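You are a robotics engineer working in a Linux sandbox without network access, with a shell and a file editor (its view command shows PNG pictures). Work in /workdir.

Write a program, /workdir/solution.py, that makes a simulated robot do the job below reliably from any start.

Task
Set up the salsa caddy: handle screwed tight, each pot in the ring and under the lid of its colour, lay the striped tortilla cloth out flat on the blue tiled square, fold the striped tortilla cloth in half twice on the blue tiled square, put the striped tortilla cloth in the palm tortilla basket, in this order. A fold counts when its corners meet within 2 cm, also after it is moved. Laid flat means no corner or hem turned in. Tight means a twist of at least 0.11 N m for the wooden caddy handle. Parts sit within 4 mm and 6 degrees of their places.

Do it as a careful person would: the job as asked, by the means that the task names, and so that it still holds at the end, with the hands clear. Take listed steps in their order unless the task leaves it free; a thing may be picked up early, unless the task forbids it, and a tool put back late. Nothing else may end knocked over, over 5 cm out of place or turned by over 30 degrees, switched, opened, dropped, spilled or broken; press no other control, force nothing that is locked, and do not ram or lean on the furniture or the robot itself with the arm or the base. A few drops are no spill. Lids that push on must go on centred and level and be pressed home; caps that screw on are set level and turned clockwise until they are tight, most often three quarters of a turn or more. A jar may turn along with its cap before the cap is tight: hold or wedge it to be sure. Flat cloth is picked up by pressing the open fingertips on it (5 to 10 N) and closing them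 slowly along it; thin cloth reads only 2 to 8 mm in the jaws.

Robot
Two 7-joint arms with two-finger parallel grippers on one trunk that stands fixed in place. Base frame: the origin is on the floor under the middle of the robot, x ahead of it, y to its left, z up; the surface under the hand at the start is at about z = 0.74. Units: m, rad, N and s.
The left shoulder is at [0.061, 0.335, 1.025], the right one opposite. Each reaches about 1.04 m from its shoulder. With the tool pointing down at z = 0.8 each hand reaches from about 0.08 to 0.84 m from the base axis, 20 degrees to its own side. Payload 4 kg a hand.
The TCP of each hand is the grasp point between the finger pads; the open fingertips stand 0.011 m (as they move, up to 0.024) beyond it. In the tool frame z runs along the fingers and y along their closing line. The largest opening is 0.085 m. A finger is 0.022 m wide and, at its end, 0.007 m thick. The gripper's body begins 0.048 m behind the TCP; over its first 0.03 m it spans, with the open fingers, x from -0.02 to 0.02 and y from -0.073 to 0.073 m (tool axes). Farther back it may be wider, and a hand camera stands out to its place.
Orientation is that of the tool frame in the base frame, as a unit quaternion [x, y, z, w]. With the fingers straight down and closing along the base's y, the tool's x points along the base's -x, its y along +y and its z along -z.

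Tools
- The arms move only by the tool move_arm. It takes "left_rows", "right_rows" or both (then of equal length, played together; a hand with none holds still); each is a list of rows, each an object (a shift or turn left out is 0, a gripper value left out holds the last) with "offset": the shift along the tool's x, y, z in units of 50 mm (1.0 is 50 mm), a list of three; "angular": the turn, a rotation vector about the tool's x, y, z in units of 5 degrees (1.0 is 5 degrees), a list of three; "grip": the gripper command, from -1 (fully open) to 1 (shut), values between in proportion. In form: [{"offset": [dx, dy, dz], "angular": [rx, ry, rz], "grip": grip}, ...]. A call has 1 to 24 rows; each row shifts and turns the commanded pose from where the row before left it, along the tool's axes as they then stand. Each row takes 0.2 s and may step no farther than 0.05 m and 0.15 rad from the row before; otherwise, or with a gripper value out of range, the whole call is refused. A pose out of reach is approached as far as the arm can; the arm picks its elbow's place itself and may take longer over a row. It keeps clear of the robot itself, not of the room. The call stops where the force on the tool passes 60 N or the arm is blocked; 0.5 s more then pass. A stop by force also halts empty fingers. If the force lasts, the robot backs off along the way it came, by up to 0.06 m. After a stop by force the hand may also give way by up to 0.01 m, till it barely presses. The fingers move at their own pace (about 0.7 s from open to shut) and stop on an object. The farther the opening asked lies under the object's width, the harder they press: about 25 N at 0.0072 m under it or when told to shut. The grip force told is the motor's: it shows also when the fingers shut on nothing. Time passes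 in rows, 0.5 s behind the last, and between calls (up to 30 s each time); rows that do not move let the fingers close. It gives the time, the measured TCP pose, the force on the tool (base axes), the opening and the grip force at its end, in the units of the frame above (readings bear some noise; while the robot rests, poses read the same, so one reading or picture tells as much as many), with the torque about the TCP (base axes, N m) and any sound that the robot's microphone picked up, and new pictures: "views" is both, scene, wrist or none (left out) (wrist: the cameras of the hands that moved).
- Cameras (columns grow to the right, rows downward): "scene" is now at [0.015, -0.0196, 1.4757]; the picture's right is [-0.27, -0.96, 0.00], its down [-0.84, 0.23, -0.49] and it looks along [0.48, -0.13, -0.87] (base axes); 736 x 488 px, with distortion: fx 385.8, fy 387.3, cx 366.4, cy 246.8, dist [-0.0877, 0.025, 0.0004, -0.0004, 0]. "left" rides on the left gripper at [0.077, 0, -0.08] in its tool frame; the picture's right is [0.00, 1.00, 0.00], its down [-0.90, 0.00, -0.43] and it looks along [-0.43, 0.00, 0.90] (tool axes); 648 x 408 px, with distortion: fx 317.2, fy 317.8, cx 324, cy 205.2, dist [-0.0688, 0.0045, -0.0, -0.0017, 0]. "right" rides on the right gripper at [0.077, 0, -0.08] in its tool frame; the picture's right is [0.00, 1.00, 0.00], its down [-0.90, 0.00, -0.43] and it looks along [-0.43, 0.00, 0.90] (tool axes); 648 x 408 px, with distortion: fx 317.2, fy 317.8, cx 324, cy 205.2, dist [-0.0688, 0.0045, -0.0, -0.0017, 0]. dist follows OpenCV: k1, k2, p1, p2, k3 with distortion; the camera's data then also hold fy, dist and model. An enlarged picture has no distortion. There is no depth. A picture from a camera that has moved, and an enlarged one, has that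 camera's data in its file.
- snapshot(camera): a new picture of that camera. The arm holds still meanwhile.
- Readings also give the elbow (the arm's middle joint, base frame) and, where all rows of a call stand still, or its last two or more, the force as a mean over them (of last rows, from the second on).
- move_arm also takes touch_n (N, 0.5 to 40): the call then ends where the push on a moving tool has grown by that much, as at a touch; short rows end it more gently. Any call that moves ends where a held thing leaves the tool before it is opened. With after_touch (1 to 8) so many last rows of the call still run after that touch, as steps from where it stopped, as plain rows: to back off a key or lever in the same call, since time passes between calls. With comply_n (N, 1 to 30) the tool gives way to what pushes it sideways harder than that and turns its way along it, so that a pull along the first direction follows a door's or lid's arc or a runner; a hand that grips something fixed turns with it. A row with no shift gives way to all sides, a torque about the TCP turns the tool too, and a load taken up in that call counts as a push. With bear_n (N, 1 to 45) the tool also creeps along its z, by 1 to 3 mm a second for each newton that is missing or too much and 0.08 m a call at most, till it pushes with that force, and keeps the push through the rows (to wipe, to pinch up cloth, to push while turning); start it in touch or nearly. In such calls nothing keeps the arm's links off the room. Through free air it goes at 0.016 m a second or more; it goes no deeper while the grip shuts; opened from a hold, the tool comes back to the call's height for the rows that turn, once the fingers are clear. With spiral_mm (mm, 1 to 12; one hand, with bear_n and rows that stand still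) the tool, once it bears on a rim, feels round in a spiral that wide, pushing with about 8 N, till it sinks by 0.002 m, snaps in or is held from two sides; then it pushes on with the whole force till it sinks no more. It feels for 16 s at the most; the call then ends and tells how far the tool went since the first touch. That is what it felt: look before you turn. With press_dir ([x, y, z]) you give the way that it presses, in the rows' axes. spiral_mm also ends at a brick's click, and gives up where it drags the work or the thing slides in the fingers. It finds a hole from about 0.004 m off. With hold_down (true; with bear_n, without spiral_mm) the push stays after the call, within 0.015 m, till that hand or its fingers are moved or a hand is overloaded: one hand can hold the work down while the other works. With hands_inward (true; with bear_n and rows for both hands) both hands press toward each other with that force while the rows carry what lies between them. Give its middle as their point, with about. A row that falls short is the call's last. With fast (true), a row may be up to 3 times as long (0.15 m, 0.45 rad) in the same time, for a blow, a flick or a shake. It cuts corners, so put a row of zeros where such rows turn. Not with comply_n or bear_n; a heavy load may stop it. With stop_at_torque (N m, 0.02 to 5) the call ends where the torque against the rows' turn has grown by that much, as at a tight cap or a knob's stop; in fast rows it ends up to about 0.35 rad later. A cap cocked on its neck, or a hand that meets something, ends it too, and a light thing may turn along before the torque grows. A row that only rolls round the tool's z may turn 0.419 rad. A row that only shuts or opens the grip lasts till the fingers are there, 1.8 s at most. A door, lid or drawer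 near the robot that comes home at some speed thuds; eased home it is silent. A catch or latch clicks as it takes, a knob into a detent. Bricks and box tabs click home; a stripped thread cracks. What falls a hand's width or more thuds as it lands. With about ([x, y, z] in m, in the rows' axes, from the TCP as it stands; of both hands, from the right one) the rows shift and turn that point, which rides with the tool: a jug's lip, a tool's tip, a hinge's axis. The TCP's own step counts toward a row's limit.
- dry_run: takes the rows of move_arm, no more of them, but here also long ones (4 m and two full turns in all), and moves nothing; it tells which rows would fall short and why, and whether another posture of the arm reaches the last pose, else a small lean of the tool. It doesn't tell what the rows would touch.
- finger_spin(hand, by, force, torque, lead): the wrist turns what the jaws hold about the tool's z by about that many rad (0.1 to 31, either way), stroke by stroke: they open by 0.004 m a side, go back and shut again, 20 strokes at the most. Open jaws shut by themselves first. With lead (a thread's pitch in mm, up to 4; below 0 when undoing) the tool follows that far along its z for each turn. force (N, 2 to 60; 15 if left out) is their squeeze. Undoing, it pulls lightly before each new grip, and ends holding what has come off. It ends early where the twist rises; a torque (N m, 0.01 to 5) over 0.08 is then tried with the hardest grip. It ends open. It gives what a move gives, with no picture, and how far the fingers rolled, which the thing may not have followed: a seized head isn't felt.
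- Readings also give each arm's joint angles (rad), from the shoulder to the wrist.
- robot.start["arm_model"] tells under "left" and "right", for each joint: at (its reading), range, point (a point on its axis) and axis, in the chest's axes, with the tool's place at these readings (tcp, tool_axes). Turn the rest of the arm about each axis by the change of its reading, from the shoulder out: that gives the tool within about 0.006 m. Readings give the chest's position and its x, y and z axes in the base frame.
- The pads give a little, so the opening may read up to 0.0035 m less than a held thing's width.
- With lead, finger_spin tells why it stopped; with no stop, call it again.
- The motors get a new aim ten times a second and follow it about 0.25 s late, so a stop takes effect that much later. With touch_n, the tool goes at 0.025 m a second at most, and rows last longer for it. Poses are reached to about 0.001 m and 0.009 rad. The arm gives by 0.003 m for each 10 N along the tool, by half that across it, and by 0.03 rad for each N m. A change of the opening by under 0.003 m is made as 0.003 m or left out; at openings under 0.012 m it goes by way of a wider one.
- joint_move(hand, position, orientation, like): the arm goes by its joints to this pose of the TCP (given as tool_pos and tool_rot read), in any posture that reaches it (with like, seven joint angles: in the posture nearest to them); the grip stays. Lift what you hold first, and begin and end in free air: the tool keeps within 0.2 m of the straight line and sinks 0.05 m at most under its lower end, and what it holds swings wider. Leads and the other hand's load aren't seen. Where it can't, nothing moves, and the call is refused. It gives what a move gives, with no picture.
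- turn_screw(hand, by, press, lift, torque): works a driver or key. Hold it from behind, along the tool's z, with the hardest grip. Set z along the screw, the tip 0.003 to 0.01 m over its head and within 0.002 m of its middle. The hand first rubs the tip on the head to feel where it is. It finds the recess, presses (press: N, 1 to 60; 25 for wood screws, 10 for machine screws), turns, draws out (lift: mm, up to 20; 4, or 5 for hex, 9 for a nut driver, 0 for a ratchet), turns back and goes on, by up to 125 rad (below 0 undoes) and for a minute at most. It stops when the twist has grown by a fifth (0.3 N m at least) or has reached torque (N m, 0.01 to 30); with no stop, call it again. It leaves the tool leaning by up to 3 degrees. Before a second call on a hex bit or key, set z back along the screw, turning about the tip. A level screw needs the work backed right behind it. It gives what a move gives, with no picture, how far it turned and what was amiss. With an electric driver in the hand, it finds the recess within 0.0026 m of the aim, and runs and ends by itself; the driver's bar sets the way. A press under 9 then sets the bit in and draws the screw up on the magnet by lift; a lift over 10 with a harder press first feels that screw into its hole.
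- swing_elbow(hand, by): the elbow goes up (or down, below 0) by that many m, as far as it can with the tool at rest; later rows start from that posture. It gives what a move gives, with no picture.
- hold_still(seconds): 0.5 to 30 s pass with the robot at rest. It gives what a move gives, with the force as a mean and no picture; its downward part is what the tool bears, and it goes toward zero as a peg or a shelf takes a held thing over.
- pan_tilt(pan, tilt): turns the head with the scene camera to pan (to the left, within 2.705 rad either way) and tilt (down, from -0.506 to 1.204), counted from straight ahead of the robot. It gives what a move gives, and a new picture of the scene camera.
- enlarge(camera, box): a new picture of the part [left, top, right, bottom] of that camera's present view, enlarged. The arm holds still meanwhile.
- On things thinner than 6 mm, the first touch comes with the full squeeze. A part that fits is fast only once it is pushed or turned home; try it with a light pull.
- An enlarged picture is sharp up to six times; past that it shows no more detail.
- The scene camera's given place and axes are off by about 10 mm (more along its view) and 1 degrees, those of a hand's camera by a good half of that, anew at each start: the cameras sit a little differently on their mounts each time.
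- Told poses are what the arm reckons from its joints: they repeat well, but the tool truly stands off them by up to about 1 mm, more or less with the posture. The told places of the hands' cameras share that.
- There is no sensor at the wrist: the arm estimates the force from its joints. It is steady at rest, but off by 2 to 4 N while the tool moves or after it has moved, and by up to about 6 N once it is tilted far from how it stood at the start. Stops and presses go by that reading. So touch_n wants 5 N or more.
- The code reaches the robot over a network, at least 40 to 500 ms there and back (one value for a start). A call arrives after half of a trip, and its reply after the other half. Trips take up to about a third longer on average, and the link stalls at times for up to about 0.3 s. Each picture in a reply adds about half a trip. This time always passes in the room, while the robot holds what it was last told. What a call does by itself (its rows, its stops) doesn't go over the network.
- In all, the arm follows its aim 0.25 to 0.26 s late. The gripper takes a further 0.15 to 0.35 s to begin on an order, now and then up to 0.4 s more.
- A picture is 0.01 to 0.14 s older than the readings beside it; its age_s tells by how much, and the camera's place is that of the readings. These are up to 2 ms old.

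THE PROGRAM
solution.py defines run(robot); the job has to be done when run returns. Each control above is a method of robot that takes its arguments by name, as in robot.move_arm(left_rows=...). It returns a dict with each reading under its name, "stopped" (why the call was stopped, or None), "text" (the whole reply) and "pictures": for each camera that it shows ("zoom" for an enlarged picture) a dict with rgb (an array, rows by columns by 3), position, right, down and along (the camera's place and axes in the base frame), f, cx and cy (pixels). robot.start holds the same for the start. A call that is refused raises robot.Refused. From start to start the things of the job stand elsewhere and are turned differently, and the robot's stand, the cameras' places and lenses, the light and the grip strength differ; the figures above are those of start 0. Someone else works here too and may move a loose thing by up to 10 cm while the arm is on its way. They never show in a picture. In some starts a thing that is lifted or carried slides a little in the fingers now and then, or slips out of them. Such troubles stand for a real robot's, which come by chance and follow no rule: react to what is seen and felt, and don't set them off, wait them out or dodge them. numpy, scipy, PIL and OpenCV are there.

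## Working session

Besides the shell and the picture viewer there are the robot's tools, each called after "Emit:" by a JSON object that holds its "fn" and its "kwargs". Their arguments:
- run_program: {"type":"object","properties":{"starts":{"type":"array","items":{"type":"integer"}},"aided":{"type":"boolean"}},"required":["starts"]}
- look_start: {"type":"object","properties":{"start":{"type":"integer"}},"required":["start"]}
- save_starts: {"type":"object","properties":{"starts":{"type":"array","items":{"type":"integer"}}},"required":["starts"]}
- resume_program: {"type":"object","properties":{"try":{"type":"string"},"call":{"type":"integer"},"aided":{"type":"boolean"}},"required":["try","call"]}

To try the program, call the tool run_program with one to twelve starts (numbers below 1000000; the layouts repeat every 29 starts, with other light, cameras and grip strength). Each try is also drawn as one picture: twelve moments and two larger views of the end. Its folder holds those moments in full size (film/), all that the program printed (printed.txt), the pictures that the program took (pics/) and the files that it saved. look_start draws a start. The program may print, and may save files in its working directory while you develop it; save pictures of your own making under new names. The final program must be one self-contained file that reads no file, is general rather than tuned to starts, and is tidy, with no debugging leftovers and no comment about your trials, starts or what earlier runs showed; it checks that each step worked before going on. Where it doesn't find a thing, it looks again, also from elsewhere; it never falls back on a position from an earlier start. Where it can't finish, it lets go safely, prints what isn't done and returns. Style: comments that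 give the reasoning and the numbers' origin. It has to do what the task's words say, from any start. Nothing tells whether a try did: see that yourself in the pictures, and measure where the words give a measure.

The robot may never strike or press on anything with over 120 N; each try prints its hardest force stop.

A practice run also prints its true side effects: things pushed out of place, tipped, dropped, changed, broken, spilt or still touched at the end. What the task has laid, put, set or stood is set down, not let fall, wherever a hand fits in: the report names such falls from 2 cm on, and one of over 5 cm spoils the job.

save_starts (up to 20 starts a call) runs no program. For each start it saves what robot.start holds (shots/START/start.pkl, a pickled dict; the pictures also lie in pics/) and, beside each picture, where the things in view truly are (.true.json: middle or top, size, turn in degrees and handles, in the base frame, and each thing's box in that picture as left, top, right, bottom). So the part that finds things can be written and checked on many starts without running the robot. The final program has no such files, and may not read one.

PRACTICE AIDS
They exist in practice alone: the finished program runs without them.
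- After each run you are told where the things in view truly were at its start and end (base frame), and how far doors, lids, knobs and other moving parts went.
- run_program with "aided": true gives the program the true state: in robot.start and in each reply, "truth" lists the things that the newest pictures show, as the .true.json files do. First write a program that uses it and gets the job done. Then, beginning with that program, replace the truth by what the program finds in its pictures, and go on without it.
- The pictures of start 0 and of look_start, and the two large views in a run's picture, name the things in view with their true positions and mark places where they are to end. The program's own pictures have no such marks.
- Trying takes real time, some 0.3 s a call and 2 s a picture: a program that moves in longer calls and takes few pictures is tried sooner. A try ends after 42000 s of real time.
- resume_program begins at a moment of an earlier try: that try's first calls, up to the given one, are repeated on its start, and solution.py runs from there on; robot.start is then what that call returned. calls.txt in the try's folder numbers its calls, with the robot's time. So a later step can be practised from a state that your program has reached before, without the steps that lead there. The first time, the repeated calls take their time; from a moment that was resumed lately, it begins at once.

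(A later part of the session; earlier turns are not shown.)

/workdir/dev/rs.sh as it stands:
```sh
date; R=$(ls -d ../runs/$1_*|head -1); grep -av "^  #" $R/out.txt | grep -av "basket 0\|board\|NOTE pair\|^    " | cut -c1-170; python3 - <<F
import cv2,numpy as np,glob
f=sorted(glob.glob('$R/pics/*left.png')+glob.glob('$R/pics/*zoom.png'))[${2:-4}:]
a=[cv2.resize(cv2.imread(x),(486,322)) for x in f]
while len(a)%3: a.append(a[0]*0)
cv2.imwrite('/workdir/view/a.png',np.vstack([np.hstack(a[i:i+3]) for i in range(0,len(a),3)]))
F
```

```bash
cd /workdir/dev && sh rs.sh 092
```

```text
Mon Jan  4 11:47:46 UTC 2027
NOTE look 1 open 0.98 sides [290. 291. 288. 289.] blunt [1. 3. 5. 4.] 0.98 [[143, 164, 1], [143, -127, 1], [-144, -138, 6], [-149, 159, 1]]
NOTE pinch [0.002, 0.002] [18.0, 12.1]
PEEK [[125, 168, 1], [128, -125, 1], [-129, -138, 6], [-133, 159, 1]]
NOTE lifted [0.002, 0.002]
PEEK [[-246, 193, 37], [-259, -98, 38], [-270, -108, 42], [-249, 181, 40]]
NOTE act F1
NOTE look 2 open 0.50 sides [297. 145. 291. 147.] blunt [5. 3. 2. 2.] 0.52 [[114, 90, 1], [-162, -14, 1], [-168, -18, 5], [105, 90, 4]]
NOTE pinch [0.002, 0.0024] [44.6, 44.6]
NOTE act F2x
NOTE look 3 open 0.48 sides [288. 143. 286. 146.] blunt [5. 4. 2. 0.] 0.5 [[110, 90, 1], [-160, -15, 1], [-163, -15, 6], [106, 89, 3]]
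NOTE pinch [0.0024, 0.0027] [44.7, 21.4]
PEEK [[102, 81, 1], [-144, -15, 1], [-145, -15, 7], [98, 79, 3]]
NOTE lifted [0.0024, 0.0027]
PEEK [[-239, 92, 30], [-254, 89, 34], [-263, 94, 39], [-240, 83, 35]]
NOTE act F2
NOTE look 4 open 0.26 sides [152. 151. 153. 141.] blunt [2. 4. 7. 4.] 0.26 [[-90, 100, 2], [-89, 101, 3], [-90, 100, 10], [-83, 99, 1]]
NOTE pinch [0.0027, 0.0082] [44.3, 21.2]
PEEK [[-95, 93, 2], [-94, 93, 3], [-93, 92, 10], [-87, 93, 1]]
NOTE lifted [0.0027, 0.0024]
PEEK [[-193, 403, 62], [-215, 395, 67], [-218, 393, 67], [-192, 394, 62]]
NOTE act F3
NOTE look 5 open 0.07 sides [155.  51. 137.  31.] blunt [4. 2. 4. 1.] 0.26 [[-142, 397, 6], [-141, 391, 9], [-142, 388, 15], [-140, 390, 6]]
NOTE look 6 open 0.26 sides [149. 153. 147. 143.] blunt [3. 4. 3. 5.] 0.26 [[-142, 397, 6], [-141, 391, 9], [-142, 388, 15], [-140, 390, 6]]
NOTE DONE
NOTE act END 13
```

View /workdir/view/a.png

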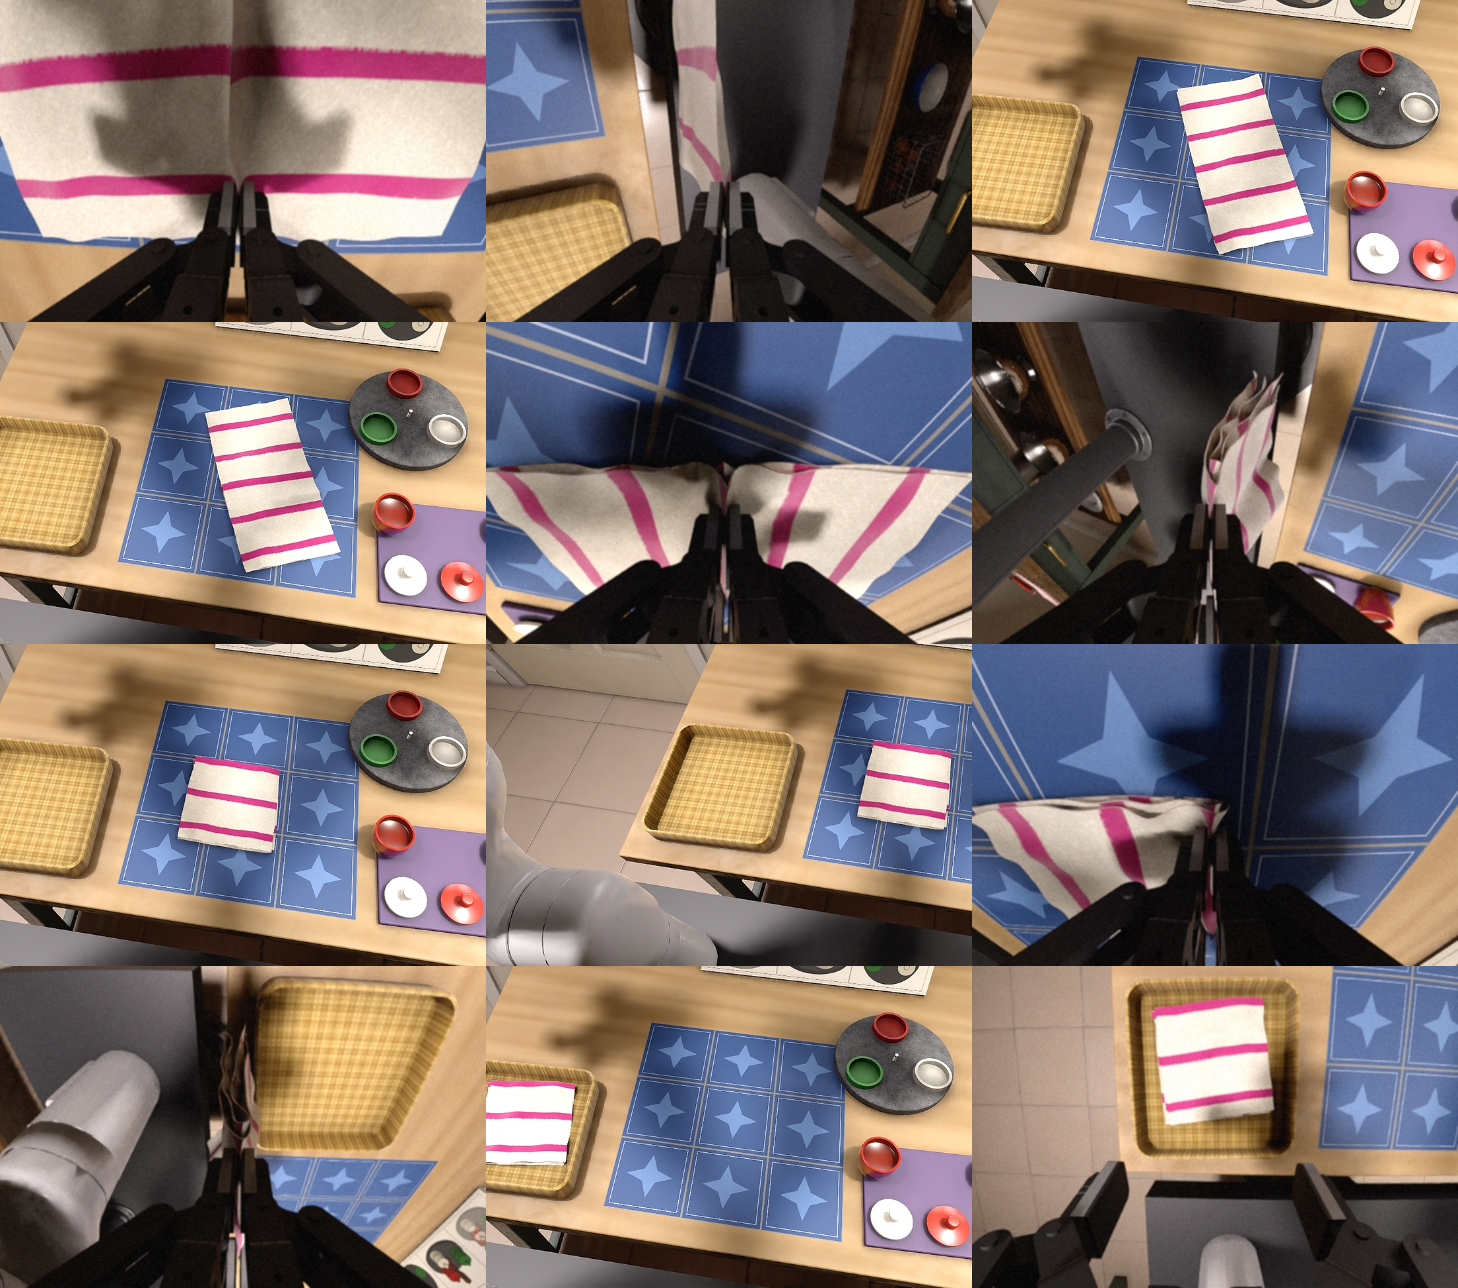

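```bash
cd /workdir/dev; wc -l src/*.py; cat build.py; cat dbg.py; cat full.py; cat pe.py
```

```text
  150 src/00_head.py
  148 src/10_camera.py
  194 src/20_motion.py
  235 src/30_parts.py
  309 src/40_caddy.py
  216 src/50_sheet.py
  166 src/55_grip.py
  339 src/60_cloth.py
   53 src/90_main.py
 1810 total
import glob,sys
def source(extra=()):
    return ''.join(open(f).read() for f in sorted(glob.glob('/workdir/dev/src/*.py'))).rstrip('\n')+'\n'+''.join('\n'+open(f).read() for f in extra)
if __name__=='__main__':
    open('/workdir/dev/sol.py','w').write(source())
    open('/workdir/solution.py','w').write(source(sys.argv[1:]))
    compile(open('/workdir/solution.py').read(),'solution.py','exec')
# ---- debug wrapper (development only)
import time as _time, pickle as _pickle, builtins as _b, traceback as _tb
np.set_printoptions(precision=4,suppress=True,linewidth=200)
TRUTH={}; REAL=5000
def log(*a):
    with open('out.txt','a') as f: _b.print(*a,file=f)
_call=Rig.call
_n=[0]; _t0=_time.time()
def _note(r,name,args):
    for x in r.get('truth') or []: TRUTH[x['name']]=x
    with open('log.pkl','ab') as f:
        _pickle.dump((_n[0],name,{k:v for k,v in r.items() if k!='pictures'}),f)
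def _dcall(self,control,**k):
    if _time.time()-_t0>REAL: raise TimeoutError()
    try: r=_call(self,control,**k)
    except Trouble as e:
        log('   REFUSED',control,e); raise
    _n[0]+=1
    _note(r,control,k)
    if 'left_tool_pos' in r and control not in('snapshot','enlarge'):
        hs=[h for h in HANDS if h+'_rows' in k or k.get('hand')==h]
        extra=[l for l in r['text'].split('\n') if not l.startswith(('left_','right_','chest','head','clock','truth','stopped','left joints allow','right joints allow'))]
        opts={a:b for a,b in k.items() if not a.endswith('_rows') and a not in('position','orientation','like')}
        log(f"  #{_n[0]} {control} t={r['clock']} real={_time.time()-_t0:.0f}",opts or '',*[f"{h[0]}[{len(k.get(h+'_rows',()))}] p={r[h+'_tool_pos']} F={r[h+'_ft_force']} Mz={r[h+'_moment'][2]} o={r[h+'_opening']} g={r[h+'_finger_force']} q7={r[h+'_joint angles'][6]} e={r[h+'_elbow']}" for h in hs],r['stopped'] or '',extra or '')
    else: log(f"  #{_n[0]} {control}",k.get('camera',''))
    return r
Rig.call=_dcall
_init=Rig.__init__
def _dinit(self,robot):
    _init(self,robot); _note(robot.start,'start',{})
Rig.__init__=_dinit
def keep(name,obj): _pickle.dump(obj,open(name+'.pkl','wb'))
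NAME={'red pot':'red salsa pot','green pot':'green salsa pot','white pot':'white cream pot','red lid':'red pot lid','green lid':'green pot lid','white lid':'white pot lid','brown handle':'wooden caddy handle'}
HALF={'pot':.021,'lid':.015,'handle':.062}
def perr(p):
    t=TRUTH.get(NAME.get(str(p)))
    s=f"{p} s{p.support:.2f} t{np.degrees(p.tilt):.0f}"
    return s+(f"/{t['tilt']} e{((p.at(HALF[p.kind])-t['centre'])*1e3).round(1)}" if t else f" {p.foot}")
def note(tag,*a):
    log('NOTE',tag,*[perr(x) if isinstance(x,Part) and tag!='seat' else (round(float(x),4) if isinstance(x,(float,np.floating)) else x) for x in a])
def print(*a): log('PRINT',*a)
_lay=Layout.__init__
def _dlay(self,*a):
    _lay(self,*a); t=TRUTH.get('stone caddy base')
    log('NOTE layout stud',((self.stud-t['centre'])[:2]*1e3).round(1) if t else self.stud,' | '.join(perr(t) if t.kind!='ring' else '%.2f'%t.support for t in self.tops.values()),'H %.2f'%self.handle.support,'loose',*['%s%s%.2f'%(p.colour[0],p.kind[0],p.support) for p in self.loose.values()])
Layout.__init__=_dlay
ROUNDS=13; _k=[0]; PEEK=False
def own(): return np.array(TRUTH['striped tortilla cloth']['own_corners'])
def keep_look(view):
    _k[0]+=1; keep('look%02d'%_k[0],('' if view.camera=='scene' else '*',view.picture,TRUTH.get('striped tortilla cloth')))
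def note_sheet(job,s):
    t=TRUTH.get('striped tortilla cloth')
    log('NOTE look',_k[0],'open %.2f sides %s blunt %s'%(s.open,(s.sides*1e3).round(),(s.blunt*1e3).round()) if s else None,*((t['lies_open'],(np.c_[job.square.local(own()),own()[:,2]-TABLE]*1000).round().astype(int).tolist()) if t else ()))
def peek(rig):
    if PEEK:
        rig.snap('left'); log('PEEK',((own()-TRUTH['blue tiled square'].get('top',TRUTH['blue tiled square'].get('centre')))*1000).round().astype(int).tolist())
_run=run; _fw=find_workplace
def find_workplace(rig):
    sq=_fw(rig); keep('cal',(sq.centre,sq.yaw,rig.mounts,TRUTH)); return sq
_cj=ClothJob.__init__
def _dcj(self,*a):
    log('NOTE act CADDY@%d'%self_clock(a[0]))
    for n in ['stone caddy base',*NAME.values()]:
        if n in TRUTH: log('CEND',n,TRUTH[n]['centre'],TRUTH[n]['tilt'],TRUTH[n]['foot_top_z'])
    _cj(self,*a)
def self_clock(rig): return rig.state['clock']
ClothJob.__init__=_dcj
class Enough(Exception): pass
_lk=ClothJob.look; LIMIT=22
def _dlk(self):
    if _k[0]>=LIMIT: raise Enough()
    return _lk(self)
ClothJob.look=_dlk; ROUNDS=30
def run(robot):
    try: _run(robot); log('NOTE DONE')
    except Exception: log(_tb.format_exc())
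    if TRUTH: o=own(); log('NOTE act END %.0f'%(1e3*np.linalg.norm(o[:,None]-o,axis=2).max()))
PEEK=True; REAL=4300
```

```bash
cd /workdir/dev; cat src/60_cloth.py
```

```text
# ---------------------------------------------------------------- the cloth's steps

# Ways of laying hanging cloth down, as (x from where its middle is to lie, height of the fingertips).
# They begin at a shallow slope, so that the lower hem is dragged into trailing, and go on at
# 45 degrees, at which the cloth neither slides nor piles up.
LAY_WHOLE = [(-0.18, 0.258), (-0.09, 0.218), (0.058, 0.055), (0.088, 0.025), (0.076, 0.004)]
# A loose layer or a curled corner that lands on the slippery tiles tucks under all the same. Drawn
# up over the table's front edge, 0.215 m from the square's middle, or the basket's rim, it must trail.
WHOLE_OVER_EDGE = [(-0.255, 0.29, 0.3), (-0.255, 0.19, 0.3), (-0.09, 0.13), (0.05, 0.04)] + LAY_WHOLE[-2:]
FOLD_OVER_EDGE = [(-0.245, 0.175, 0.4), (-0.245, 0.06, 0.4), (-0.19, 0.025, 0.4), (0.04, 0.012, 0.4)]
LAY_IN_BASKET = [(-0.115, 0.2), (-0.115, 0.145), (-0.025, 0.095), (0.057, 0.022), (0.066, 0.013)]
SHAPES = [(CLOTH, CLOTH), (CLOTH, CLOTH / 2), (CLOTH / 2, CLOTH / 2)]       # after 0, 1 and 2 folds


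class ClothJob:
    """Spreads the cloth on the square, folds it twice and puts it in the basket."""

    def __init__(self, rig, square, caddy_centre):
        self.rig, self.square = rig, square
        self.stand_back()
        self.beside = [Block(Frame(caddy_centre), 2 * radius, radius, height)       # base with pots, knobs, handle
                       for radius, height in ((BASE_RADIUS, 0.065), (0.073, 0.085), (0.015, 0.143))]
        self.beside += find_board(rig.zoom(square.world((-0.08, -0.3)), 0.22), square)
        # The cloth has 0.027 m to spare on each side of the square; use them to leave the fingers room.
        hem = square.world(np.linspace((-CLOTH / 2, -CLOTH / 2), (CLOTH / 2, -CLOTH / 2), 30))
        crowding = 0.045 - min(block.outside(hem).min() for block in self.beside)
        self.spot = Frame(square.world((0, np.clip(crowding, 0, 0.014))), square.yaw)
        note("board", [(square.local(b.frame.centre), b.straight) for b in self.beside[3:]], crowding)
        self.basket = None
        self.lead = np.zeros(2)     # the side at which the hem that was held last has come to lie

    @property
    def blocks(self):
        """What the hands must keep off: also all that stands 0.055 m or more behind the square."""
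        return self.beside + [self.basket, Block(Frame(self.square.world((0.53, 0)), self.square.yaw), 0.6, 0, 0.27)]

    # ---- looking

    def stand_back(self):
        """Take both hands out of the head's view of the square."""
        rig = self.rig
        if min(rig.pos(hand)[2] for hand in HANDS) < TABLE + 0.19:
            rig.move(Leg({hand: within_reach(hand, *rig.raised(hand, 0.2)) for hand in HANDS}))
        rig.move(Leg({hand: reaching(hand, above((0.46, 0.6 * self.square.centre[1] + 0.38 * SIDE[hand]), 0.31), np.pi)
                      for hand in HANDS}))
        for hand in HANDS:
            rig.unwind(hand)

    def views_of(self, xy):
        """Views of a place left of the square: the head's, then the left hand's from two sides."""
        yield self.rig.zoom(xy, 0.3)
        for shift in (0.0, 0.08):
            yield self.rig.look_from("left", xy + (shift, -shift), 0.45)

    def look_at_basket(self):
        near = self.square.world((-0.06, 0.32))
        for view in self.views_of(near):
            self.basket = find_basket(view, near)
            if self.basket:
                return
        raise Trouble("the basket was not seen")

    def look(self):
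        """The cloth on and about the square, or None if it is not there."""
        self.stand_back()
        view = self.rig.zoom(self.square.world((0.02, 0.02)), 0.29)
        keep_look(view)
        try:
            return Sheet(view, Chart(self.square, (-0.21, 0.25), (-0.25, 0.3), 0.0015), self.beside)
        except Trouble:
            return None

    def lies_with(self, sheet, folds):
        """Whether the cloth lies on the square in the shape that so many true folds give it. Layers
        that miss each other by the 2 cm allowed make a side 1 cm longer, and add 0.017 to the share
        that lies open."""
        return (sheet is not None and np.abs(self.square.local(sheet.edge)).max() < SQUARE / 2
                and np.abs(sheet.sides - np.tile(SHAPES[folds], 2)).max() < (0.01 if folds else 0.016)
                and sheet.blunt.max() < (0.0115 if folds else 0.01)
                and 0.96 / 2 ** folds < sheet.open < 1 / 2 ** folds + 0.017)

    def lies_in_basket(self):
        self.stand_back()
        view = self.rig.look_from("left", self.basket.frame.centre, 0.33)
        keep_look(view)
        try:
            sheet = Sheet(view, Chart(self.basket.frame, (-0.14, 0.14), (-0.14, 0.14), 0.0015), (), 0.01, fabric_on_weave)
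        except Trouble:
            return False
        note_sheet(self, sheet)
        return np.abs(sheet.sides - CLOTH / 2).max() < 0.02 and self.basket.outside(sheet.edge).max() < 0.005

    # ---- spreading

    def trail(self, xy, yaw, opening=PINCH):
        """Hang the cloth up by one place and drag it down across the square, which draws a corner out behind."""
        rig, hand = self.rig, "left"
        rig.move(Leg({hand: tips_at(hand, xy, 0.17, yaw)}, opening=opening), Leg({hand: tips_at(hand, xy, 0.014, yaw)}, 0.12))
        if not pinch(rig, {hand: tips_at(hand, xy, 0, yaw)}):
            raise Trouble("the pinch got no cloth")
        rig.go(hand, tips_at(hand, xy + 0.1 * (self.spot.centre - xy), 0.32, yaw), 0.18)
        self.drag_down(hand)

    def drag_down(self, hand):
        start, end = self.spot.world([(-0.15, -0.07), (0.12, 0.1)])
        yaw = np.pi - 0.6 * SIDE[hand]
        self.rig.move(Leg({hand: tips_at(hand, self.spot.world((0.03, 0.08)), 0.41, yaw)}, 0.18),
                      Leg({hand: tips_at(hand, start, 0.39, yaw)}, 0.12))
        check_hold(self.rig, [hand])
        self.rig.move(*(Leg({hand: tips_at(hand, start + share * (end - start), 0.39 - 0.38 * share, yaw)}, 0.15)
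                        for share in (0.25, 0.5, 0.75, 1)))
        self.rig.move(Leg({hand: None}, opening=PINCH, rows=4), Leg({hand: tips_at(hand, end, 0.2, yaw)}, 0.15))

    def trail_by_any(self, grips, opening=PINCH):
        """Trail the cloth by the first of these (place, yaw) at which the left hand has room."""
        for xy, yaw in grips:
            for turn in sorted((yaw, yaw + np.pi), key=lambda angle: abs(wrist_turn("left", xy, angle))):
                if room("left", tips_at("left", xy, 0, turn), self.blocks) > 0.012 and abs(wrist_turn("left", xy, turn)) < 2.7:
                    return self.trail(xy, turn, opening)
        raise Trouble("there is no room for a hand at the cloth")

    def fetch(self):
        """Bring the cloth to the square from wherever it lies."""
        chart = Chart(self.square, (-0.22, 0.45), (-0.3, 0.6), 0.002)
        for view in self.views_of(self.square.world((0.12, 0.33))):
            stripes = find_stripes(view, chart, 0.03)
            if stripes is not None:
                break
        else:
            raise Trouble("the cloth was not seen")
        # Seen from straight above, the heap's unknown height no longer shifts it.
        closer = find_stripes(self.rig.look_from("left", stripes.mean(axis=0), 0.33), chart, 0.03)
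        stripes = stripes if closer is None else closer
        middle = stripes.mean(axis=0) + 0.015 * unit(self.square.centre - stripes.mean(axis=0))
        self.trail_by_any(((xy, np.pi) for xy in [middle] + sorted(stripes[::10], key=lambda xy: dist(xy, middle))), 0.05)

    def plan_spread(self, places, inward):
        """The pair that takes the cloth by two places, and the direction (+1: away from the robot)
        in which it is then laid: the held hem goes first, so that its tuck opens outward."""
        plans = []
        for left, right in (places, places[::-1]):
            start = station(left, right)
            way = -np.sign(toward(start[2]) @ inward)
            if abs(start[2]) < CROSSED:
                route = stations(self.spot, start[3], [(-0.19 * way, 0.3), (0.12 * way, 0.004)])
                plans.append((Pair(self.rig, self.blocks, [start] + route), way))
        return max(plans, key=lambda plan: plan[0].margin + 0.002 * plan[1])

    def spread(self, pair, way, over_edge):
        """Hang the cloth up by two places, draw it taut between them and lay it down on the square."""
        rig, span = self.rig, pair.place[3]
        pair.come_down()
        if not pair.pinch(pair.place):
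            pair.smooth_out(pair.place)
            raise Trouble("a pinch got no cloth")
        hang = np.hypot(CLOTH, CLOTH - span)        # down to the farthest corner
        pair.lift(0.16, stations(self.spot, span, [(-0.04 * way, hang + 0.02)])[0])
        if span < CLOTH - 2 * INSET - 0.015:
            taut = pair.glide([altered(pair.place, CLOTH - 2 * INSET)], 0.015, touch_n=5)
            span = dist(*(rig.pos(hand) + fingertips(0) * rig.rot(hand)[:, 2] for hand in HANDS)) - 0.01 * taut
            note("stretched", taut, span, [rig.opening(hand) for hand in HANDS])
            check_hold(rig, HANDS)
            pair.glide([altered(pair.place, span)])
        path = [(way * x, z) for x, z in [(-0.19, hang - 0.008)] + LAY_WHOLE]
        pair.glide(stations(self.spot, span, WHOLE_OVER_EDGE if over_edge else path))
        check_hold(rig, HANDS)
        # The last step back has brushed the hem outward; the hands go on and apart as they open.
        pair.smooth_out(stations(self.spot, span + 0.008, [(0.12 * way, 0.004)])[0])

    def plan_stretch(self, sheet, side):
        """The pair that presses on the outermost 8 mm at both ends of a hem, and the station at
        which it has that hem taut, and drawn out toward its place on the square."""
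        first, second = sheet.corners[side], sheet.corners[(side + 1) % 4]
        hem = Frame(first, heading(second - first))
        local = hem.local(sheet.edge)
        reach = local[np.abs(local[:, 1]) < 0.016, 0]
        low, high = reach.min(), reach.max()
        places = hem.world([(low - 0.003, 0.012), (high + 0.003, 0.012)])
        shares = 0.003 + np.maximum([low, dist(first, second) - high], 0)       # the blunter end goes farther
        apart = np.clip(CLOTH + 0.006 - (high - low), 0.012, 0.045) * shares / shares.sum() * [-1, 1]
        short = CLOTH / 2 - 0.012 - (places - self.spot.centre) @ toward(self.spot.yaw + (side + 1) * np.pi / 2)
        goals = places + np.outer(apart, hem.axes[0]) - np.outer(np.maximum(short, 0.002), hem.axes[1])
        routes = [[station(*places[::order]), station(*goals[::order])] for order in (1, -1)]
        return max(((Pair(self.rig, self.blocks, route), route[1]) for route in routes if abs(route[0][2]) < CROSSED),
                   key=lambda plan: plan[0].margin)

    def stretch(self, sheet, done):
        """Stretch the shortest hem that is not yet `done`. That pulls out pleats, and the kinks that
        pinches leave near corners, which no hanging undoes. Returns whether there was one to stretch."""
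        lack = CLOTH - np.linalg.norm(sheet.ends - np.roll(sheet.ends, -1, axis=0), axis=1)
        beyond = [np.max((self.spot.centre - sheet.ends) @ toward(self.spot.yaw + (side + 1) * np.pi / 2)) - CLOTH / 2
                  for side in range(4)]
        need = np.maximum(lack, np.subtract(beyond, 0.006))
        for side in np.argsort(-need):
            if need[side] > 0.014 and side not in done:        # a smooth hem measures up to 0.012 short
                done.add(side)
                pair, end = self.plan_stretch(sheet, side)
                note("act", "S%d:%d%s" % (side, need[side] * 1000, "" if pair.margin > 0.002 else "x"))
                if pair.margin > 0.002:
                    pair.come_down(0.005)
                    pair.slide(end, 9)
                    pair.leave()
                    return True
        return False

    def open_further(self, sheet, idle):
        """Spread the cloth by its best handhold, or trail it if it has none. The hem that was held
        last may lie turned in, which can't be told by its looks; its marks are lowered. The more
        rounds have been `idle`, the more chance has a say, so that a vain choice is not made for ever."""
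        luck = np.random.default_rng(len(sheet.edge))
        chance = 0.03 + idle * (0.06 if sheet.open < 0.75 else 0.03)
        inset = INSET - min(0.008, 0.004 * idle) * (sheet.open < 0.6)       # farther out, a pinch takes fewer layers
        nearly = sheet.open > 0.8       # then it is to go over the edge, which it can't by its near hem
        holds = [(mark + 0.2 * min(self.lead @ inward, 0) - 0.25 * nearly * max(self.spot.axes[0] @ inward, 0)
                  + chance * luck.normal(), places, inward) for mark, places, inward in sheet.handholds(inset)]
        least, self.lead = 3 * chance * luck.random(), np.zeros(2)
        for mark, places, inward in sorted(holds, key=lambda hold: -hold[0])[:8]:
            if mark > least and dist(*places) > 0.075:
                pair, way = self.plan_spread(places, inward)
                note("hold", mark, self.square.local(places).tolist(), way, pair.margin)
                if pair.margin > 0.004:
                    self.lead = way * self.spot.axes[0]
                    return self.spread(pair, way, nearly and way > 0)
        tips = sorted(sheet.tips, key=lambda tip: -tip.true - 4 * dist(tip.point, sheet.centre) + 2 * chance * luck.normal())
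        note("trail")
        return self.trail_by_any([(tip.point + 0.055 * tip.inward, heading(tip.inward) + np.pi / 2) for tip in tips]
                                 + [(sheet.centre, np.pi)])

    def flatten(self):
        best, idle, done = 0, 0, set()
        for _ in range(ROUNDS):
            sheet = self.look()
            self.look_at_basket()
            note_sheet(self, sheet)
            try:
                if sheet is None or np.abs(self.square.local(sheet.centre)).max() > SQUARE / 2:
                    self.fetch()
                elif sheet.open > 0.78 and sheet.blunt.max() < 0.025 and self.stretch(sheet, done):
                    continue
                elif self.lies_with(sheet, 0):
                    return sheet
                else:
                    best, idle = (sheet.open, 0) if sheet.open > best + 0.03 or idle > 4 else (best, idle + 1)
                    done.clear()
                    self.open_further(sheet, idle)
            except Trouble as trouble:
                print(f"flatten: {trouble}")
                self.recover()
        raise Trouble("the cloth did not come to lie flat")

    def recover(self):
        """After a slip or a stop: lay down what a hand still holds, and free both hands."""
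        rig = self.rig
        holding = [hand for hand in HANDS if HELD < rig.opening(hand) < 0.011 and rig.pos(hand)[2] > TABLE + 0.07][:1]
        free = [hand for hand in HANDS if hand not in holding]
        rig.move(Leg(dict.fromkeys(free), opening=PINCH, rows=4))
        rig.move(Leg({hand: within_reach(hand, *rig.raised(hand, 0.3 if holding else 0.2)) for hand in HANDS}))
        apart = np.append(rig.pos("left")[:2] - rig.pos("right")[:2], 0)
        shift = unit(apart) * max(0.0, 0.28 - np.linalg.norm(apart)) / len(free)
        rig.move(Leg({hand: within_reach(hand, *rig.shifted(hand, SIDE[hand] * shift)) for hand in free}))
        for hand in free:
            rig.home(hand)
        for hand in holding:
            self.drag_down(hand)

    # ---- folding

    def carry_doubled(self, start, paths, force, opening, least, shift=(0, 0)):
        """Pinch the cloth at a station, let it hang from there, and lay it down along the paths,
        each of which comes with its frame. If the left jaws read under `least`, the ridge is
        smoothed out again instead. Returns whether the cloth was carried."""
        route = [place for frame, path in paths for place in stations(frame, start[3] - 0.001, path)]
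        pair = Pair(self.rig, self.blocks, [start, route[0], altered(route[-1], height=0.05)])
        pair.come_down(opening)
        if not pair.pinch(start + [*shift, 0, 0, 0, 0], force) or self.rig.opening("left") < least:
            pair.smooth_out(start, opening + 0.01)
            return False
        peek(self.rig)
        pair.lift(route[0][4], route[0])
        peek(self.rig)
        pair.glide(route[1:], 0.1)
        check_hold(self.rig, HANDS)
        pair.let_go(0.022)
        return True

    def fold_first(self, sheet, wider, _):
        """A pinch holds the cloth doubled, so a hem that is carried over comes down turned in.
        Instead the cloth is pinched on the line of the fold: its halves then hang side by side,
        and are laid down together."""
        left, right = sheet.corners[[0, 1]].mean(axis=0), sheet.corners[[2, 3]].mean(axis=0)
        start = station(left + 0.026 * unit(right - left), right + 0.026 * unit(left - right))
        # They take a bend to the right about their inner end, which brings the next fold across the robot.
        pivot, yaw = self.square.world((-0.125, -0.1)), self.square.yaw
        bend = [Frame(pivot + 0.14 * toward(yaw + np.pi / 2 - turn), yaw - turn) for turn in np.linspace(0, 1.2, 7)]
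        paths = [(Frame(self.square.world((0, 0.04)), yaw), FOLD_OVER_EDGE[:2]),
                 *((frame, [(0, 0.04, 0.2)]) for frame in bend), (bend[-1], [(0.035, 0.012, 0.1)])]
        return self.carry_doubled(start, paths, 8, PINCH + wider, HELD)

    def fold_second(self, sheet, wider, least):
        """The left side is the open one. The lower layer gets into the pinch there only if that is
        far in, and pressed hard."""
        left, right = sheet.corners[[0, 1]].mean(axis=0), sheet.corners[[2, 3]].mean(axis=0)
        start = station(left + 0.036 * unit(right - left), right + 0.016 * unit(left - right))
        return self.carry_doubled(start, [(self.spot, FOLD_OVER_EDGE)], 16, PINCH + wider, least)

    def put_away(self, sheet, wider, least):
        """Take the packet by its last fold. The inner fingers stay in place while the outer ones
        push the fold up against them, so that the layers don't slide on each other. They take
        0.032 m of it, since the inner layer's fold may lie 0.015 m short of the outer one's."""
        self.look_at_basket()
        left, _, _, right = sheet.corners
        across, opening = unit(left - right), 0.048 + wider
        start = station(left - 0.028 * across, right + 0.018 * across)
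        start[:2] -= (opening / 2 - 0.016) * toward(start[2])
        return self.carry_doubled(start, [(self.basket.frame, LAY_IN_BASKET)], 8, opening, least,
                                  (0.002 - opening / 2) * toward(start[2]))

    def do(self):
        """The three steps. A missed pinch leaves the cloth as it was, and is tried again with wider
        jaws; in the end a thin one is taken too, and the next look decides."""
        try:
            sheet = self.flatten()
            for folds, step in enumerate((self.fold_first, self.fold_second, self.put_away)):
                for wider, least in ((0, DOUBLE), (0.005, DOUBLE), (0.01, HELD)):
                    if not self.lies_with(sheet, folds):
                        raise Trouble(f"the cloth does not lie true after {folds} folds")
                    carried = step(sheet, wider, least)
                    note("act", "F%d%s" % (folds + 1, "" if carried else "x"))
                    sheet = self.look()
                    note_sheet(self, sheet)
                    if carried:
                        break
            if not self.lies_in_basket():
                raise Trouble("the cloth is not seen folded in the basket")
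        except Trouble:
            self.recover()
            raise
```

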